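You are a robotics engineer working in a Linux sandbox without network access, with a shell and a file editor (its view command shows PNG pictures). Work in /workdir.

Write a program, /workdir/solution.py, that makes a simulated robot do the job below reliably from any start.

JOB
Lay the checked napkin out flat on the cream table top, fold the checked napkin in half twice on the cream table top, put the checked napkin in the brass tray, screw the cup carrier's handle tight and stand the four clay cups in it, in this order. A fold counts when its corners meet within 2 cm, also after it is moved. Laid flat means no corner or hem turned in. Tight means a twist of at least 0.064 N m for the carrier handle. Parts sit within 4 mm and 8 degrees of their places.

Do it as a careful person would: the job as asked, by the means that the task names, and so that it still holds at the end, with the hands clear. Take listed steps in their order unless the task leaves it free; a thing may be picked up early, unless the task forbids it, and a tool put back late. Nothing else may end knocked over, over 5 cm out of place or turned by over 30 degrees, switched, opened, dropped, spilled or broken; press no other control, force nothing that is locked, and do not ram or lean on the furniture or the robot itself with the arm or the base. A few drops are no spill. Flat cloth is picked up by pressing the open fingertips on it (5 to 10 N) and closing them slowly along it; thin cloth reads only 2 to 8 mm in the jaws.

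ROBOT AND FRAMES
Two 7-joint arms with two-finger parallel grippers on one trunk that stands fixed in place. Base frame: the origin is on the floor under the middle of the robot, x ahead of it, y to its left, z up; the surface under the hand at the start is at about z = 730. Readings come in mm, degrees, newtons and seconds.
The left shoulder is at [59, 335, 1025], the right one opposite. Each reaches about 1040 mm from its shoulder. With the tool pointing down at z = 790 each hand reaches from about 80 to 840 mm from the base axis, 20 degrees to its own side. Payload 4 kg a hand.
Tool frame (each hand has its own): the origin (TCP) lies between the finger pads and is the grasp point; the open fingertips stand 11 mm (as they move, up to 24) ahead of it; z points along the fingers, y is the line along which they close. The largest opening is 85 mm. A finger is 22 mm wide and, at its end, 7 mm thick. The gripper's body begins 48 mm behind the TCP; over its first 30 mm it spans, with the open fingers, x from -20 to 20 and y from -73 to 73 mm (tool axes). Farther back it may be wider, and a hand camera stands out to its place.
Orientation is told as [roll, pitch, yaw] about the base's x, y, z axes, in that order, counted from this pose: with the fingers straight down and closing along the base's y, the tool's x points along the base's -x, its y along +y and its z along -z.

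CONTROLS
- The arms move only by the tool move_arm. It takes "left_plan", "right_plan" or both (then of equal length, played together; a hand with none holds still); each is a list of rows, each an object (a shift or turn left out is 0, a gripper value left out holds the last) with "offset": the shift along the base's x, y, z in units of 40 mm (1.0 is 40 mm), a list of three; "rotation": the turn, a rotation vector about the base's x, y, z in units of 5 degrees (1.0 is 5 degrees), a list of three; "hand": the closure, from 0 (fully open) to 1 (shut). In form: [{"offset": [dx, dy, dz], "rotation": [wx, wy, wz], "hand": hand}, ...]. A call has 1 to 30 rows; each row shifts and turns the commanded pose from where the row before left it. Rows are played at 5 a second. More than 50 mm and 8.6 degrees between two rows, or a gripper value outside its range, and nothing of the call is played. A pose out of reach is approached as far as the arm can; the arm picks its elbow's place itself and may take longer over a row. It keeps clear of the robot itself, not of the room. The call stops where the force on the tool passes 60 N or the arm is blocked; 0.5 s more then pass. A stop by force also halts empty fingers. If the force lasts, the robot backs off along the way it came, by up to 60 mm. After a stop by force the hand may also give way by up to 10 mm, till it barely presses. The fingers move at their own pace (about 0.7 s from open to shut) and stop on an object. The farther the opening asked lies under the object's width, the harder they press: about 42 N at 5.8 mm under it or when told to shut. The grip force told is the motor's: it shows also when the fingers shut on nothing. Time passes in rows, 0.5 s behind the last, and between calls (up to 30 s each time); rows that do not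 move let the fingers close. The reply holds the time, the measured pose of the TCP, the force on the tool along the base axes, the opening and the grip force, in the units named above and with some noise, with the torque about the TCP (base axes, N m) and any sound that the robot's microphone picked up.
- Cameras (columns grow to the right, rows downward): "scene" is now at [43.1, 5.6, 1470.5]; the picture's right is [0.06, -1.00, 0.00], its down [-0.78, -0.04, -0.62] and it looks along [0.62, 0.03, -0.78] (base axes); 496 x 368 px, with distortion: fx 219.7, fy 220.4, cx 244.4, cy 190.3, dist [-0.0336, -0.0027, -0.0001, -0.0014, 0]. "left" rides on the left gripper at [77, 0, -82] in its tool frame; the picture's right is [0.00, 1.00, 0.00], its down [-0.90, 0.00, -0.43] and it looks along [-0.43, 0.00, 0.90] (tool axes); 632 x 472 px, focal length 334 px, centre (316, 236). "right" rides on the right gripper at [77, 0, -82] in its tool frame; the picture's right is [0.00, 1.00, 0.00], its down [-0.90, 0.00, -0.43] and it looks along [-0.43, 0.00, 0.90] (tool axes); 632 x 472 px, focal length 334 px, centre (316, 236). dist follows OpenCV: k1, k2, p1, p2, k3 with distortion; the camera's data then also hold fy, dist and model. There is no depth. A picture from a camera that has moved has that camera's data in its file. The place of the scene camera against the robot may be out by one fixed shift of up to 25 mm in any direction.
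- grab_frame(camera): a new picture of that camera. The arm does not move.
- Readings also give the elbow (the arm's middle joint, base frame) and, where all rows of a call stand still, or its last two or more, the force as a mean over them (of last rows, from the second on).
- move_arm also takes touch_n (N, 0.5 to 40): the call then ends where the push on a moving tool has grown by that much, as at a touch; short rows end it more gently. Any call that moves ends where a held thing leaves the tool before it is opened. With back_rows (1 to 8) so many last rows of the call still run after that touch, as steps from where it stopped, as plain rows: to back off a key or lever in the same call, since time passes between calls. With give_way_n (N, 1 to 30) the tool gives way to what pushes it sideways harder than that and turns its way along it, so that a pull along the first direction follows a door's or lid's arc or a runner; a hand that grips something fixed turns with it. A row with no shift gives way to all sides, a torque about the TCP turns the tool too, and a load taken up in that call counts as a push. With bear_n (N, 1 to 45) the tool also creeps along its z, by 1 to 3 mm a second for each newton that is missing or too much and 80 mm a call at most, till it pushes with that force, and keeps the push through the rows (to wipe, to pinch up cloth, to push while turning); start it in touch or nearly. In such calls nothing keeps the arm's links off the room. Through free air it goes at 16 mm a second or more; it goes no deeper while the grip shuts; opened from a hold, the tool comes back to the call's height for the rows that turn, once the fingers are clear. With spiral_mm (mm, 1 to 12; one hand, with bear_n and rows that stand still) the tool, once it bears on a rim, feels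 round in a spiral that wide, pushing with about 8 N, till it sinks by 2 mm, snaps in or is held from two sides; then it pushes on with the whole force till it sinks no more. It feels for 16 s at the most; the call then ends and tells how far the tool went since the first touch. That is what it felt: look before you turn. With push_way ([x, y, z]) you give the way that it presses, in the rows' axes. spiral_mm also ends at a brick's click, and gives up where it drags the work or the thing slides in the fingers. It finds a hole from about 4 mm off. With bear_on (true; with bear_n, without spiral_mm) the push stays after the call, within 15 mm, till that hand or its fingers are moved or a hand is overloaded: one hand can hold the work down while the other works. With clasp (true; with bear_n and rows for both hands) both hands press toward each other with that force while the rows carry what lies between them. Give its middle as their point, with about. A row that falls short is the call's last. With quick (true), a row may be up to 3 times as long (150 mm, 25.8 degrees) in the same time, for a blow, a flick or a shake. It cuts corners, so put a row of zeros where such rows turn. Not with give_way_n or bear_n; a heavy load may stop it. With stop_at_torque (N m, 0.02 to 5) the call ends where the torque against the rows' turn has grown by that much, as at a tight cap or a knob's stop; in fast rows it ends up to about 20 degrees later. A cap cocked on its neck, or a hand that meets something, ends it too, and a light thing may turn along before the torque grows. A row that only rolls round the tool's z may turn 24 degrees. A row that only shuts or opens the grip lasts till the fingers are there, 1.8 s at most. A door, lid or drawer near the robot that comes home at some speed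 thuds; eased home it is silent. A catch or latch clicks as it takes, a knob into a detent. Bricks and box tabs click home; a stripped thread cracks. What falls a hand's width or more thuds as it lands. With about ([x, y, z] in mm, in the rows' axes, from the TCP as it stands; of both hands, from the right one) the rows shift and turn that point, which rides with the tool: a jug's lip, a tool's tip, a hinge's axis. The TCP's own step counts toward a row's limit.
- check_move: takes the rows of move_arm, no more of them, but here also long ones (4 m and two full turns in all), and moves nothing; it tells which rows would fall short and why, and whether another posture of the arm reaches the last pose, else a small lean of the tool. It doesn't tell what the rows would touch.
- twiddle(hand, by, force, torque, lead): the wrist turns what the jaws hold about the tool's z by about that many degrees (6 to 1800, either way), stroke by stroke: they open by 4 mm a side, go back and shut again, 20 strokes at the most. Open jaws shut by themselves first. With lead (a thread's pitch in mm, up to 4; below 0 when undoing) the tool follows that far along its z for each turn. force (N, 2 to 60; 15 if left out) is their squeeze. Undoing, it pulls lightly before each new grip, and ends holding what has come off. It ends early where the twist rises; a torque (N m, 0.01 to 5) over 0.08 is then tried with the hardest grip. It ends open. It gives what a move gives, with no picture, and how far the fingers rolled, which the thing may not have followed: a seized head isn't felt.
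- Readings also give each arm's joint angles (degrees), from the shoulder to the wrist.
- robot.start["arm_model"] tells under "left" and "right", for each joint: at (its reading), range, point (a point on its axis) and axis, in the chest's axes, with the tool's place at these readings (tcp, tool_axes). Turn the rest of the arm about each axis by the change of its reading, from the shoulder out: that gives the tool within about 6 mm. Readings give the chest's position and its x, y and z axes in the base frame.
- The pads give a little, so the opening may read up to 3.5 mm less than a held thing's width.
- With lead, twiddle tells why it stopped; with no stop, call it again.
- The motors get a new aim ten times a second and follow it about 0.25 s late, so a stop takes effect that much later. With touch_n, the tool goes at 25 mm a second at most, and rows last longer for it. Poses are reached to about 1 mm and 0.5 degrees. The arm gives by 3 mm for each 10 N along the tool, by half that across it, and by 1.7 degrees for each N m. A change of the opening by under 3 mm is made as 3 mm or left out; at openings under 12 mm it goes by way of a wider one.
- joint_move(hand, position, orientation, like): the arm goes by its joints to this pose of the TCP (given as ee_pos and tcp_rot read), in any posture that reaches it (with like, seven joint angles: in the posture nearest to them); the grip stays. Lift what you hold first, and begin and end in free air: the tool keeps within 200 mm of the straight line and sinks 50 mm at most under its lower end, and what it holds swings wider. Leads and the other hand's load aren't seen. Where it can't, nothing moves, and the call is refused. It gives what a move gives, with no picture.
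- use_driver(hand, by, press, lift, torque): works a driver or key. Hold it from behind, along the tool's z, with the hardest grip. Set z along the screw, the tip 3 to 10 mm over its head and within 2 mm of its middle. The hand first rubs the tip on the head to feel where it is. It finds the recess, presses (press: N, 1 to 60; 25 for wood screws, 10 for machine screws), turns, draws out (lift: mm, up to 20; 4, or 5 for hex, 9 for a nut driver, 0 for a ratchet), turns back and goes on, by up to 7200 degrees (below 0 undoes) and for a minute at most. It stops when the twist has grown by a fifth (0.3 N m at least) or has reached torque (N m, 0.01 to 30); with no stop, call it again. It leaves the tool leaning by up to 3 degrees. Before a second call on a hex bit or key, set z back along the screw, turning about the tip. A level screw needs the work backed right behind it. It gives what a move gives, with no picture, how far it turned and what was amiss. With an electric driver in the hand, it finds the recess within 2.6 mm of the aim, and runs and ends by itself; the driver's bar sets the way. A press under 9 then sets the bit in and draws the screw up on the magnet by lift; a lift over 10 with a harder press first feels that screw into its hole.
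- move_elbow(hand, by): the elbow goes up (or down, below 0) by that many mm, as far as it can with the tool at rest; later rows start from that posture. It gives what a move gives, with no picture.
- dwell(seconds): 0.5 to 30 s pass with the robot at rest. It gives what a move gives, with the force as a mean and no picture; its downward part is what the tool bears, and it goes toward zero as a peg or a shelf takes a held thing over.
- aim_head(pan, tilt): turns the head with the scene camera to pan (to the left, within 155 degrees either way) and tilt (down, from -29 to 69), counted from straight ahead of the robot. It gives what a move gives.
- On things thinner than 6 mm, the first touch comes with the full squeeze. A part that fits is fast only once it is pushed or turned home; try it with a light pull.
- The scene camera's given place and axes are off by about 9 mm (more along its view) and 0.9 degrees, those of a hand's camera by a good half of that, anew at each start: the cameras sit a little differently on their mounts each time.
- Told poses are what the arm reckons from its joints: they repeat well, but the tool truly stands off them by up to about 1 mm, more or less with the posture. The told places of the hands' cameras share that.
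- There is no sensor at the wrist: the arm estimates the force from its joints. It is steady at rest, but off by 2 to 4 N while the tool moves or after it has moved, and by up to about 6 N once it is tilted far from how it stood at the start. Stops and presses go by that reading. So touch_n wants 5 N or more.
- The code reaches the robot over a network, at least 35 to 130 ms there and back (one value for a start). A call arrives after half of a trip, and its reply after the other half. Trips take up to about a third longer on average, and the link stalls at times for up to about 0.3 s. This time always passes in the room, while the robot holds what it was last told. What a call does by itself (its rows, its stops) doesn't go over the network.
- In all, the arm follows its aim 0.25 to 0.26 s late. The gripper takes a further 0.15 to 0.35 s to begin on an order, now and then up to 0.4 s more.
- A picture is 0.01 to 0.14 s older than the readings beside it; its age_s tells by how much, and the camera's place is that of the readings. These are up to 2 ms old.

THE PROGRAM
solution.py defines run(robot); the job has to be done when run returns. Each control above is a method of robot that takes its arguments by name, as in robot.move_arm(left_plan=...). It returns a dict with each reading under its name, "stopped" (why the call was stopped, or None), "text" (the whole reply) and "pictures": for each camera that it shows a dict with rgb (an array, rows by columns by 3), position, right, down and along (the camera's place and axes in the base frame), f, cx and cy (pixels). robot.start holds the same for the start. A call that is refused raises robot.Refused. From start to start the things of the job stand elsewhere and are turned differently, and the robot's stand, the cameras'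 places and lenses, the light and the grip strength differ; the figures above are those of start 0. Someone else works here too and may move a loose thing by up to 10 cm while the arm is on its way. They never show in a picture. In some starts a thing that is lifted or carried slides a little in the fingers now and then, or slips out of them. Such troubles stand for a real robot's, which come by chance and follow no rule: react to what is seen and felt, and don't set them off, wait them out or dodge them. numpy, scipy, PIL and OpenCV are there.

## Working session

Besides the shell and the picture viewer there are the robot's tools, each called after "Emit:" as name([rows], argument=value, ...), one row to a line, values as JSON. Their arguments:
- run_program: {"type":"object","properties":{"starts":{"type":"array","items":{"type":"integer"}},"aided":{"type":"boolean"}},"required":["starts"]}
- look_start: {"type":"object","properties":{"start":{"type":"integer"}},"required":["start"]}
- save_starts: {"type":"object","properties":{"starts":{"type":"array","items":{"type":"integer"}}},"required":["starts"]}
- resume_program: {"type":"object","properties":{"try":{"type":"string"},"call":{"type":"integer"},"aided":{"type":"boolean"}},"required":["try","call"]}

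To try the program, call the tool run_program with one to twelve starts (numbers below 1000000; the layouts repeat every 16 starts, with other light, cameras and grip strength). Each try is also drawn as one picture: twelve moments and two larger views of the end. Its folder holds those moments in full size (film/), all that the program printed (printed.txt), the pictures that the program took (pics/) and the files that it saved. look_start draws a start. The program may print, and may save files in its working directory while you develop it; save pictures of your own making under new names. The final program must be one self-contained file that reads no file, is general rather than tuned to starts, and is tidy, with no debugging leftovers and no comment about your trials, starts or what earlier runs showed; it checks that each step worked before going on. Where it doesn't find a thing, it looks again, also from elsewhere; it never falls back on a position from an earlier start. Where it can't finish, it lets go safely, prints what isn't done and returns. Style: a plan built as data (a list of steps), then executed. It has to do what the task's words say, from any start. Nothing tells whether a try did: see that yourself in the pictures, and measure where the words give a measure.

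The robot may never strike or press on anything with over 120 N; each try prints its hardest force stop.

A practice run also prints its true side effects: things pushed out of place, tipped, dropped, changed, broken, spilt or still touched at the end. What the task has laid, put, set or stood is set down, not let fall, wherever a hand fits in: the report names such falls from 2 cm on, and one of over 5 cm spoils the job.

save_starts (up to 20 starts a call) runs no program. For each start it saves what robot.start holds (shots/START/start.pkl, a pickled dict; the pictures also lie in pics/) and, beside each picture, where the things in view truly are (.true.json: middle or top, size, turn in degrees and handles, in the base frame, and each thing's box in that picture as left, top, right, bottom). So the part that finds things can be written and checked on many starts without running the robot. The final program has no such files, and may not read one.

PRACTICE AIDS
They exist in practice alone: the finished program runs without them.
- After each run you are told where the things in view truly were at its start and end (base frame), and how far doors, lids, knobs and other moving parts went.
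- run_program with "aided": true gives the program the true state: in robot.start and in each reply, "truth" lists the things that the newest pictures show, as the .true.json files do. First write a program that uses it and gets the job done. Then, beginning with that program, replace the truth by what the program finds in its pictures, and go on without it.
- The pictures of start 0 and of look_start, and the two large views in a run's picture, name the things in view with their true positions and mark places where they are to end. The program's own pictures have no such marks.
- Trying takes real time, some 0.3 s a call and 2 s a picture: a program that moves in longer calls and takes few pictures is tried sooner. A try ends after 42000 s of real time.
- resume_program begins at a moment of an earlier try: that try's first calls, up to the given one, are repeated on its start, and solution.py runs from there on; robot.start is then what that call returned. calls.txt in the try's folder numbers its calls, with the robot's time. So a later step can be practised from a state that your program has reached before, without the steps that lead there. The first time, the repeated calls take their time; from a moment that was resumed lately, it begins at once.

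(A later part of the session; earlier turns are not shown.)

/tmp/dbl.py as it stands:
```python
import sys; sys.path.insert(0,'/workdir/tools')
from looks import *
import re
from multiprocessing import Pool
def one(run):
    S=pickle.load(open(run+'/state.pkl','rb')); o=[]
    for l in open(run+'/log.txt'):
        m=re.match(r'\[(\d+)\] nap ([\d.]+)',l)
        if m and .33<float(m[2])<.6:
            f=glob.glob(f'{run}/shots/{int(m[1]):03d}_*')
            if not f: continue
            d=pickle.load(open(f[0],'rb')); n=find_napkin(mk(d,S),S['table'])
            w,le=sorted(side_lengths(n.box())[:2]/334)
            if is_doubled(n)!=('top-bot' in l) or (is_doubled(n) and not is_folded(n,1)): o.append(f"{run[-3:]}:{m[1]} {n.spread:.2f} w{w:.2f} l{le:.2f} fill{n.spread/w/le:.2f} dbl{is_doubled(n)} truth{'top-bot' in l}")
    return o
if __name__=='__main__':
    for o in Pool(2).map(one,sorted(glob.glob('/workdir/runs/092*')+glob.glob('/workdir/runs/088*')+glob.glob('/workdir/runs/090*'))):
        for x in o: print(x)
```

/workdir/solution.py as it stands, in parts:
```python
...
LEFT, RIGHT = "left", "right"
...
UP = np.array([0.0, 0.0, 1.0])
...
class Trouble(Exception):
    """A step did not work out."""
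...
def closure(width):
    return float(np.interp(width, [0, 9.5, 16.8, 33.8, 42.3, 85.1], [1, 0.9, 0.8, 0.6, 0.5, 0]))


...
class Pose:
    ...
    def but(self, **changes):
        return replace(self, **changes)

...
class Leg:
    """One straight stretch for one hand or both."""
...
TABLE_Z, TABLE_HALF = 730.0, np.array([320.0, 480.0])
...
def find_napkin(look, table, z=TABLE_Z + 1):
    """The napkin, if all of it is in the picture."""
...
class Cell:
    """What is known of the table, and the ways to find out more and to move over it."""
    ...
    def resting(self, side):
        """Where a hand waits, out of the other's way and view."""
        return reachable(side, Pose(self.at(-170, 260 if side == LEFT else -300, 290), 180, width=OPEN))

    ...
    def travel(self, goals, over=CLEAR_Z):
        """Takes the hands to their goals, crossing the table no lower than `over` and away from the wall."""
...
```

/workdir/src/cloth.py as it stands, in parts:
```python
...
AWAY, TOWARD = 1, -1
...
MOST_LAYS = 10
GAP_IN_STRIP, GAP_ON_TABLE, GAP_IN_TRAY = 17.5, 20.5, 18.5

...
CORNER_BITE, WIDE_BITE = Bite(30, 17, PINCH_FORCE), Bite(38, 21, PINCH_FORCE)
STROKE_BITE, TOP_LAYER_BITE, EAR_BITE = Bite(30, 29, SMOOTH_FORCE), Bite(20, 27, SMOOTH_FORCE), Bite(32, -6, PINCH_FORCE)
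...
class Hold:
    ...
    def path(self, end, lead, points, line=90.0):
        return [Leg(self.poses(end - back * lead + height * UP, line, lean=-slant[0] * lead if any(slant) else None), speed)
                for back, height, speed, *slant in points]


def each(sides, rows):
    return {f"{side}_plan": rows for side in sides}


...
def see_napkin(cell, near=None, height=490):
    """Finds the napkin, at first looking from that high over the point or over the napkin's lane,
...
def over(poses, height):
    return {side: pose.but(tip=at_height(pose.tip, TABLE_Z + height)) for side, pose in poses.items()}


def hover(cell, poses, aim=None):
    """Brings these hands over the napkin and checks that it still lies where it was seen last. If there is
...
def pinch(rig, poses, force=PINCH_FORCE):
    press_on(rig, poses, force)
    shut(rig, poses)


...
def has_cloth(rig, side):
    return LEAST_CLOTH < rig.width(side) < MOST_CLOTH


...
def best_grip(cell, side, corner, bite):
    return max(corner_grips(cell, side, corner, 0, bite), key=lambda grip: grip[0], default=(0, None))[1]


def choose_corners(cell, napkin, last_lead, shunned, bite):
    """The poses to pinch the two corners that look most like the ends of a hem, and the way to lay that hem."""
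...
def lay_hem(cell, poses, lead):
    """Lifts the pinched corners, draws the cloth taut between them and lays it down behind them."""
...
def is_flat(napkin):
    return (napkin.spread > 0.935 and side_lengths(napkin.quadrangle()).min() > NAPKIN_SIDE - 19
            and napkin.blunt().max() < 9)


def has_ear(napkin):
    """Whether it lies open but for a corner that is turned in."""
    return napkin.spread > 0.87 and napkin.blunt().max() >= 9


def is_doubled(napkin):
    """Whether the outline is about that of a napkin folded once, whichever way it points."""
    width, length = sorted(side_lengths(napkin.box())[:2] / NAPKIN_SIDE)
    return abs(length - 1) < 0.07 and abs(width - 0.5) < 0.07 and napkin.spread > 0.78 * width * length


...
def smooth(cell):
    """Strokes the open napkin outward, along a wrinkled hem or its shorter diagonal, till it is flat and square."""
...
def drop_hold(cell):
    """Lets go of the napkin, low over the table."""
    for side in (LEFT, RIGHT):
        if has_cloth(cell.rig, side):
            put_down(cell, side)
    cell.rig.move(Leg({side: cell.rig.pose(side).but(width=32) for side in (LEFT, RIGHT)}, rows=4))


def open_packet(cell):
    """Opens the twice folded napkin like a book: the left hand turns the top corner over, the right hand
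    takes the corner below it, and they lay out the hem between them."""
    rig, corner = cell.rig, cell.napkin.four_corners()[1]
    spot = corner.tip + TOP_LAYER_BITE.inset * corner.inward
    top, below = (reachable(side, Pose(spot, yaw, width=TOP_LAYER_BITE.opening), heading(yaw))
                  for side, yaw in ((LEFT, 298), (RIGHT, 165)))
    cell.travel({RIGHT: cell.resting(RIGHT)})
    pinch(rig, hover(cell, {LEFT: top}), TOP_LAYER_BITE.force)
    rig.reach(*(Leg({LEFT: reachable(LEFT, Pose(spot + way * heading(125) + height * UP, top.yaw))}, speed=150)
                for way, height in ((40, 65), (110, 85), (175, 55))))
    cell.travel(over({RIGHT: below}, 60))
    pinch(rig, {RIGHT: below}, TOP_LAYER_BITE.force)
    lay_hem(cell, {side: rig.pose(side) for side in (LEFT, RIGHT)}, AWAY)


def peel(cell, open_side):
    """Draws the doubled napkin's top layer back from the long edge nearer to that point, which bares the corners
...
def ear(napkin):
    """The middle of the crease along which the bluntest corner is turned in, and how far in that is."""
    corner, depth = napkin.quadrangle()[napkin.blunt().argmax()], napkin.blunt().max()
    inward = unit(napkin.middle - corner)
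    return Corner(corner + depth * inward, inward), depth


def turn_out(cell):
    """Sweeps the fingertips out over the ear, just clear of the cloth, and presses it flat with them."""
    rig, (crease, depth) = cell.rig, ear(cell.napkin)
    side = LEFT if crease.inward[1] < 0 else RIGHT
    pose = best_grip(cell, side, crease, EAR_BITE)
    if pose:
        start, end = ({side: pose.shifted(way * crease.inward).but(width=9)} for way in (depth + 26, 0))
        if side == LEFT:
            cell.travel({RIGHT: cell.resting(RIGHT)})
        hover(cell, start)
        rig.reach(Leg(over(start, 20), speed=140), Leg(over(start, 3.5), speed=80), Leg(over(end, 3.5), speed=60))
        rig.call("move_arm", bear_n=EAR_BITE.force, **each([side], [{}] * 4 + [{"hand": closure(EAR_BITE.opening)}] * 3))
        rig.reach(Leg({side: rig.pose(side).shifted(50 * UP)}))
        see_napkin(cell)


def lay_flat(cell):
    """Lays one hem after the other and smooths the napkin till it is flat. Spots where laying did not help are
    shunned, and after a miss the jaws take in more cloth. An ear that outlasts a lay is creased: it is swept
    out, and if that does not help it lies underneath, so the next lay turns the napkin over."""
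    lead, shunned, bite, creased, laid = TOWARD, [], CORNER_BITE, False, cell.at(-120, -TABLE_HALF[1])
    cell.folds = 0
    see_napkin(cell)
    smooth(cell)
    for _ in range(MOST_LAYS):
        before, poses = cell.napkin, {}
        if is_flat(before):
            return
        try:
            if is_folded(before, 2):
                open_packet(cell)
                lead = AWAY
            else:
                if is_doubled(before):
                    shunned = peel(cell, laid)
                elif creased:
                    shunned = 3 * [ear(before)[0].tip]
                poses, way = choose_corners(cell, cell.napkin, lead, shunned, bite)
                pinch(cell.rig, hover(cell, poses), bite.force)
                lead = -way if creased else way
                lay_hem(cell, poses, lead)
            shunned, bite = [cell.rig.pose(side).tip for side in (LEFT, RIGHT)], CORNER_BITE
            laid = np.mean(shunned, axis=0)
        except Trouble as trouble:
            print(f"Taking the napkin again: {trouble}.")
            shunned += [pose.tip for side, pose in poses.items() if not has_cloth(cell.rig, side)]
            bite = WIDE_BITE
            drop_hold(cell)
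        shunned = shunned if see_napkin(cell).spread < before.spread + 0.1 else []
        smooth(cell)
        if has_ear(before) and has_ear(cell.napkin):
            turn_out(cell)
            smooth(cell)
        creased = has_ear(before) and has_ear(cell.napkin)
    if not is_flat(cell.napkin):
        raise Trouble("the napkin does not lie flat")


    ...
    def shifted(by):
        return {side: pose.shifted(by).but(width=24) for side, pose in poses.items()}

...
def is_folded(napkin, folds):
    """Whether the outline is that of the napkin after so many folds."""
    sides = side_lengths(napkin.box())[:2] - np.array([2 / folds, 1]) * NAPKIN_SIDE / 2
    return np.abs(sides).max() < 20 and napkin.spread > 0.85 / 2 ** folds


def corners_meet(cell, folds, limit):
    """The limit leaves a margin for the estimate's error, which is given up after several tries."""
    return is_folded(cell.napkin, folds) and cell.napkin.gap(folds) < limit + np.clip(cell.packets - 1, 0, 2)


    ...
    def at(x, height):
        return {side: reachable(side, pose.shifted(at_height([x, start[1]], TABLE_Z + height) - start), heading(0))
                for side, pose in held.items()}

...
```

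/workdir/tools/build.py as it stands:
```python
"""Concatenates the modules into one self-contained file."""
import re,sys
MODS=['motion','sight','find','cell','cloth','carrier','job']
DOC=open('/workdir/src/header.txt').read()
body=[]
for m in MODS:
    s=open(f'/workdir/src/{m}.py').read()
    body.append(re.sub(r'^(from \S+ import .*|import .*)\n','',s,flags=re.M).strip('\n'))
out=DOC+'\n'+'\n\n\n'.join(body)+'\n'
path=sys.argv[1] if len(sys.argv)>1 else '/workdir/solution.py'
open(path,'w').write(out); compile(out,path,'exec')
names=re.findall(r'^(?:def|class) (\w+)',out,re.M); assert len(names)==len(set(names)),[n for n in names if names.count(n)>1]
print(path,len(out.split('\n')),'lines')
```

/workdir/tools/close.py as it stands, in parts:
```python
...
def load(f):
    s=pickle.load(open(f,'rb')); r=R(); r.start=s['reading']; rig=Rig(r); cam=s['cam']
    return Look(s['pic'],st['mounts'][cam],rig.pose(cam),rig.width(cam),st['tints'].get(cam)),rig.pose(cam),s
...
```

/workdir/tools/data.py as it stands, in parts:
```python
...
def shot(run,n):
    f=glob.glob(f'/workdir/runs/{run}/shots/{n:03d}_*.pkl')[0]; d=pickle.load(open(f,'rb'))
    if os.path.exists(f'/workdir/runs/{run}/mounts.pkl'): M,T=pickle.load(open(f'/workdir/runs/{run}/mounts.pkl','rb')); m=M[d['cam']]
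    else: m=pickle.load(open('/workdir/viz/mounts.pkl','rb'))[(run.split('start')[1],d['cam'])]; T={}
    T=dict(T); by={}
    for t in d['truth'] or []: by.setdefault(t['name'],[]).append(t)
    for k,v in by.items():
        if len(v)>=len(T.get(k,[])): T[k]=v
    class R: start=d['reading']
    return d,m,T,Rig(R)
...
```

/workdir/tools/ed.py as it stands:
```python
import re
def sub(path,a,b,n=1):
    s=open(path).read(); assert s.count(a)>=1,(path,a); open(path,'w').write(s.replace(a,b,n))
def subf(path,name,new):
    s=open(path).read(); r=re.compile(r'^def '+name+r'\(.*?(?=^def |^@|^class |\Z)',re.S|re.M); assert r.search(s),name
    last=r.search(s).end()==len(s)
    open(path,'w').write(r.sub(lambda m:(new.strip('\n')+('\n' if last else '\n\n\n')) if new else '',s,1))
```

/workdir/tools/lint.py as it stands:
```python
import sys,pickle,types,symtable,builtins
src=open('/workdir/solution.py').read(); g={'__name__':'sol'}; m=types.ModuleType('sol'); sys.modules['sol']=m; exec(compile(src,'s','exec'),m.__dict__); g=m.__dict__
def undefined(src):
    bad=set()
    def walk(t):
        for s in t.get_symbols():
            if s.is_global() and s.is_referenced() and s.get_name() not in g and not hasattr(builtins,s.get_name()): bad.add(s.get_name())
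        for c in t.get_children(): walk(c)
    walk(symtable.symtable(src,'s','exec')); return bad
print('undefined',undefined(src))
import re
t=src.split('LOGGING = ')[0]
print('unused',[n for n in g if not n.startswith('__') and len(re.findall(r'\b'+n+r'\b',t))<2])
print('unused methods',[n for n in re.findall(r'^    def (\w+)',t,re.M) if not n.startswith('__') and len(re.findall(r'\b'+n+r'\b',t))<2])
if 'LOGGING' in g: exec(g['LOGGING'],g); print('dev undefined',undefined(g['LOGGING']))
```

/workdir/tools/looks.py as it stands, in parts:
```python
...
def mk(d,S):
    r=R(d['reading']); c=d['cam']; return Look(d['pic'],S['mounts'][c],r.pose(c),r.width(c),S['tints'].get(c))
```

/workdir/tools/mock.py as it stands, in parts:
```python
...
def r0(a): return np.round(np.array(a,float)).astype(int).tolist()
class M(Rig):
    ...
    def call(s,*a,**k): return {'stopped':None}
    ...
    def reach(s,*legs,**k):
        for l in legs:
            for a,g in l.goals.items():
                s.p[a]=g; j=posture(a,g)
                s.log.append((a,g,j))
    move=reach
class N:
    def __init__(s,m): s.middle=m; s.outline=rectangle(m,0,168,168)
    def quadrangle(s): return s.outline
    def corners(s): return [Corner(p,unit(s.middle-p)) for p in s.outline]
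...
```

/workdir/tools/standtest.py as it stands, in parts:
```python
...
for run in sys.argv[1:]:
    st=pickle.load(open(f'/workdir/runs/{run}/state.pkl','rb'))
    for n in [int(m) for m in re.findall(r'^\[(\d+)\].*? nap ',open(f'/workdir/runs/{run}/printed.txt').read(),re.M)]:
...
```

View /workdir/viz/a.png

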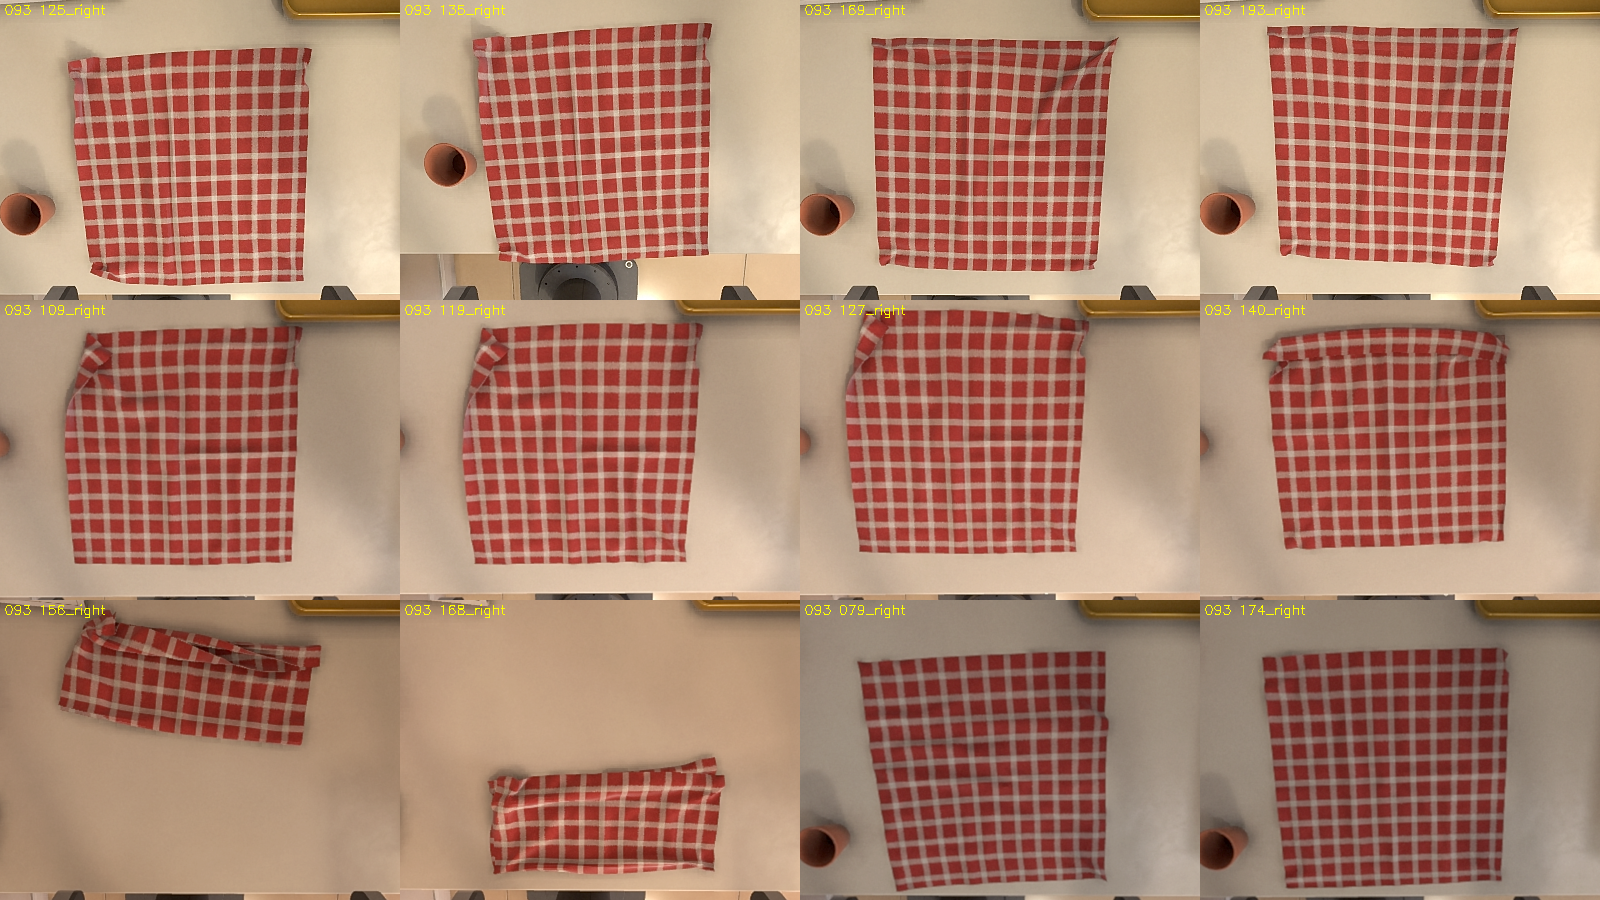

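```bash
cd /workdir; cat > /tmp/e3.py <<'E'
import sys; sys.path.insert(0,'/workdir/tools')
from ed import *
C='/workdir/src/cloth.py'
sub(C,'GAP_IN_STRIP, GAP_ON_TABLE, GAP_IN_TRAY = 17.5, 20.5, 18.5','GAP_IN_STRIP, GAP_ON_TABLE, GAP_IN_TRAY = 17.5, 17.2, 20.0')
sub(C,'np.clip(cell.packets - 1, 0, 2)','np.clip(cell.packets - 1, 0, 3)')
sub(C,'which is given up after several tries','which shrinks with each further try')
sub(C,'abs(width - 0.5) < 0.07 and napkin.spread > 0.78 * width * length','0.38 < width < 0.57 and napkin.spread > 0.78 * width * length')
subf(C,'turn_out','''
def turn_out(cell):
    """Sweeps the fingertips out over the ear, just clear of the cloth, and presses it flat, as long as it shrinks."""
    rig, last_depth = cell.rig, np.inf
    for _ in range(3):
        crease, depth = ear(cell.napkin)
        side = LEFT if crease.inward[1] < 0 else RIGHT
        pose = best_grip(cell, side, crease, EAR_BITE)
        if not has_ear(cell.napkin) or depth > last_depth - 3 or not pose:
            return
        start, end = ({side: pose.shifted(way * crease.inward).but(width=9)} for way in (depth + 26, 0))
        if side == LEFT:
            cell.travel({RIGHT: cell.resting(RIGHT)})
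        hover(cell, start)
        rig.reach(Leg(over(start, 20), speed=140), Leg(over(start, 3.5), speed=80), Leg(over(end, 3.5), speed=60))
        rig.call("move_arm", bear_n=EAR_BITE.force, **each([side], [{}] * 4 + [{"hand": closure(EAR_BITE.opening)}] * 3))
        rig.reach(Leg({side: rig.pose(side).shifted(50 * UP)}))
        see_napkin(cell)
        last_depth = depth
''')
subf(C,'lay_flat','''
def lay_flat(cell):
    """Lays one hem after the other and smooths the napkin till it is flat. Spots where laying did not help are
    shunned, and after a miss the jaws take in more cloth. An ear that outlasts a lay is creased: it is swept
    out, and if that does not help it lies underneath, so the next lay turns the napkin over. A doubled napkin
    is taken to be open where it was held, or at its other edge if it has stayed doubled."""
    lead, shunned, bite, creased, open_side = TOWARD, [], CORNER_BITE, False, cell.at(-120, -TABLE_HALF[1])
    cell.folds = 0
    see_napkin(cell)
    smooth(cell)
    for _ in range(MOST_LAYS):
        before, poses, held = cell.napkin, {}, []
        if is_flat(before):
            return
        try:
            if is_folded(before, 2):
                open_packet(cell)
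                lead = AWAY
            else:
                if is_doubled(before):
                    shunned = peel(cell, open_side)
                elif creased:
                    shunned = 3 * [ear(before)[0].tip]
                poses, way = choose_corners(cell, cell.napkin, lead, shunned, bite)
                pinch(cell.rig, hover(cell, poses), bite.force)
                lead = -way if creased else way
                lay_hem(cell, poses, lead)
            held = [cell.rig.pose(side).tip for side in (LEFT, RIGHT)]
            shunned, bite = list(held), CORNER_BITE
        except Trouble as trouble:
            print(f"Taking the napkin again: {trouble}.")
            shunned += [pose.tip for side, pose in poses.items() if not has_cloth(cell.rig, side)]
            bite = WIDE_BITE
            drop_hold(cell)
        shunned = shunned if see_napkin(cell).spread < before.spread + 0.1 else []
        smooth(cell)
        if held:
            open_side = 2 * cell.napkin.middle - np.mean(held, axis=0) if is_doubled(before) else np.mean(held, axis=0)
        if held and has_ear(before) and has_ear(cell.napkin):
            turn_out(cell)
            smooth(cell)
        creased = bool(held or creased) and has_ear(before) and has_ear(cell.napkin)
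    if not is_flat(cell.napkin):
        raise Trouble("the napkin does not lie flat")
''')
E
python3 /tmp/e3.py; sed -i "s#glob.glob('/workdir/runs/090\*')#glob.glob('/workdir/runs/093*')#" /tmp/dbl.py; python3 /tmp/dbl.py
cat > /tmp/replay.py <<'E'
# offline walk through lay_flat with recorded looks and a mock rig
src=open('/workdir/tools/mock.py').read(); exec(src[:src.index('class N:')])
sys.path.insert(0,'/workdir/tools'); from looks import mk
import glob
cm.has_moved=cloth.has_moved=lambda *a:False
def walk(run,ns):
    S=pickle.load(open(f'/workdir/runs/{run}/state.pkl','rb')); c=Cell(M(None)); c.__dict__.update(S); c.packets=1; c.tray=(c.at(192,-345),0.); q=list(ns); o=[]
    def see(c,near=None,height=0):
        if not q: raise SystemExit
        n=q.pop(0); c.last_look=mk(pickle.load(open(glob.glob(f'/workdir/runs/{run}/shots/{n:03d}_*')[0],'rb')),S); c.napkin=find_napkin(c.last_look,c.table); o.append(f'[{n}]'); return c.napkin
    Cell.look=lambda s,a:None; cloth.see_napkin=see; cloth.smooth=lambda c:None
    keep={k:getattr(cloth,k) for k in('peel','turn_out','lay_hem','open_packet')}
    def w(k):
        def g(c,*a):
            o.append(k+(f"{[r0(p.tip-c.table)[:2] for p in a[0].values()]},{a[1]}" if k=='lay_hem' else f"{r0(a[0]-c.table)[:2]}" if a else '')); return keep[k](c,*a)
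        setattr(cloth,k,g)
    for k in keep: w(k)
    try: cloth.lay_flat(c); o.append('flat')
    except SystemExit: pass
    for k,v in keep.items(): setattr(cloth,k,v)
    print(run,*o)
M.move=lambda s,*l,**k:s.reach(*l)
walk('093_start903',[136,156,156,168,168,168,168])
walk('093_start908',[93,113,125,135,135,147])
walk('092_start823',[40,53,65,65,65,99,99])
walk('092_start812',[86,106,106,118,118,156])
E
python3 /tmp/replay.py; python3 tools/build.py; python3 tools/lint.py; grep -n -i -E 'print\(|start[0-9]|trial|debug|open\(' solution.py
```

```text
812:106 0.41 w0.47 l1.01 fill0.85 dblTrue truthTrue
812:118 0.45 w0.50 l1.02 fill0.88 dblTrue truthTrue
812:131 0.45 w0.51 l1.01 fill0.87 dblTrue truthTrue
812:143 0.48 w0.57 l1.05 fill0.81 dblTrue truthFalse
903:156 0.36 w0.41 l1.01 fill0.85 dblTrue truthTrue
903:168 0.44 w0.49 l1.04 fill0.86 dblTrue truthTrue
093_start903 [136] open_packet lay_hem[[27, -35], [128, -178]],1 [156] peel[35, -115] [156] lay_hem[[-36, 65], [-78, -241]],-1 [168] peel[-141, -123] [168] lay_hem[[-158, 35], [-130, -260]],1 [168] peel[-453, -123] [168] lay_hem[[-273, 41], [-265, -268]],-1
093_start908 [93] open_packet lay_hem[[-45, -36], [55, -179]],1 [113] lay_hem[[-248, 56], [-252, -251]],-1 [125] turn_out [135] [135] lay_hem[[-22, 75], [-3, -224]],-1 [147] lay_hem[[-276, 37], [-272, -262]],-1
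092_start823 [40] lay_hem[[-269, 1], [9, -44]],1 [53] lay_hem[[-258, 53], [-259, -252]],-1 [65] turn_out [65] lay_hem[[17, -276], [-278, -259]],-1 [65] turn_out [99] lay_hem[[-279, 32], [-275, -266]],1 [99] turn_out
092_start812 [86] open_packet lay_hem[[-46, -32], [55, -176]],1 [106] peel[35, -115] [106] lay_hem[[-67, 56], [-77, -252]],-1 [118] peel[-143, -128] [118] lay_hem[[-160, 27], [-134, -262]],1 [156] lay_hem[[-68, 53], [-186, -155]],-1
/workdir/solution.py 1916 lines
undefined set()
unused []
unused methods []
1194:def is_open(napkin):
1235:        ends, stroke = (is_open(cell.napkin) and next_stroke(cell)) or ({}, 0)
1353:            print(f"Taking the napkin again: {trouble}.")
1904:            print(f"Could not {plan[index].aim}: {trouble}.")
1909:                print("Not done: " + "; ".join(step.aim for step in plan[index:-1]) + ".")
1911:    print("The job is done.")
```

```bash
cd /workdir; python3 - <<'E'
import sys; sys.path.insert(0,'/workdir/tools')
from ed import *
C='/workdir/src/cloth.py'
sub(C,'shunned = peel(cell, open_side)','shunned = 2 * peel(cell, open_side)')
E
python3 /tmp/replay.py | sed -n '1p;4p'; python3 tools/build.py; python3 tools/lint.py; python3 -c "import runpy; print(len(runpy.run_path('solution.py')['PLAN']))"; cp solution.py src/solution_094.txt
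```

```text
093_start903 [136] open_packet lay_hem[[27, -35], [128, -178]],1 [156] peel[35, -115] [156] lay_hem[[60, 12], [21, -255]],1 [168] peel[-453, -123] [168] lay_hem[[-273, 41], [-265, -268]],-1 [168] peel[-141, -123] [168] lay_hem[[-158, 35], [-130, -260]],1
092_start812 [86] open_packet lay_hem[[-46, -32], [55, -176]],1 [106] peel[35, -115] [106] lay_hem[[44, 15], [44, -256]],1 [118] peel[-455, -128] [118] lay_hem[[-277, 39], [-272, -266]],-1 [156] lay_hem[[41, 27], [35, -261]],1
/workdir/solution.py 1916 lines
undefined set()
unused []
unused methods []
15
```

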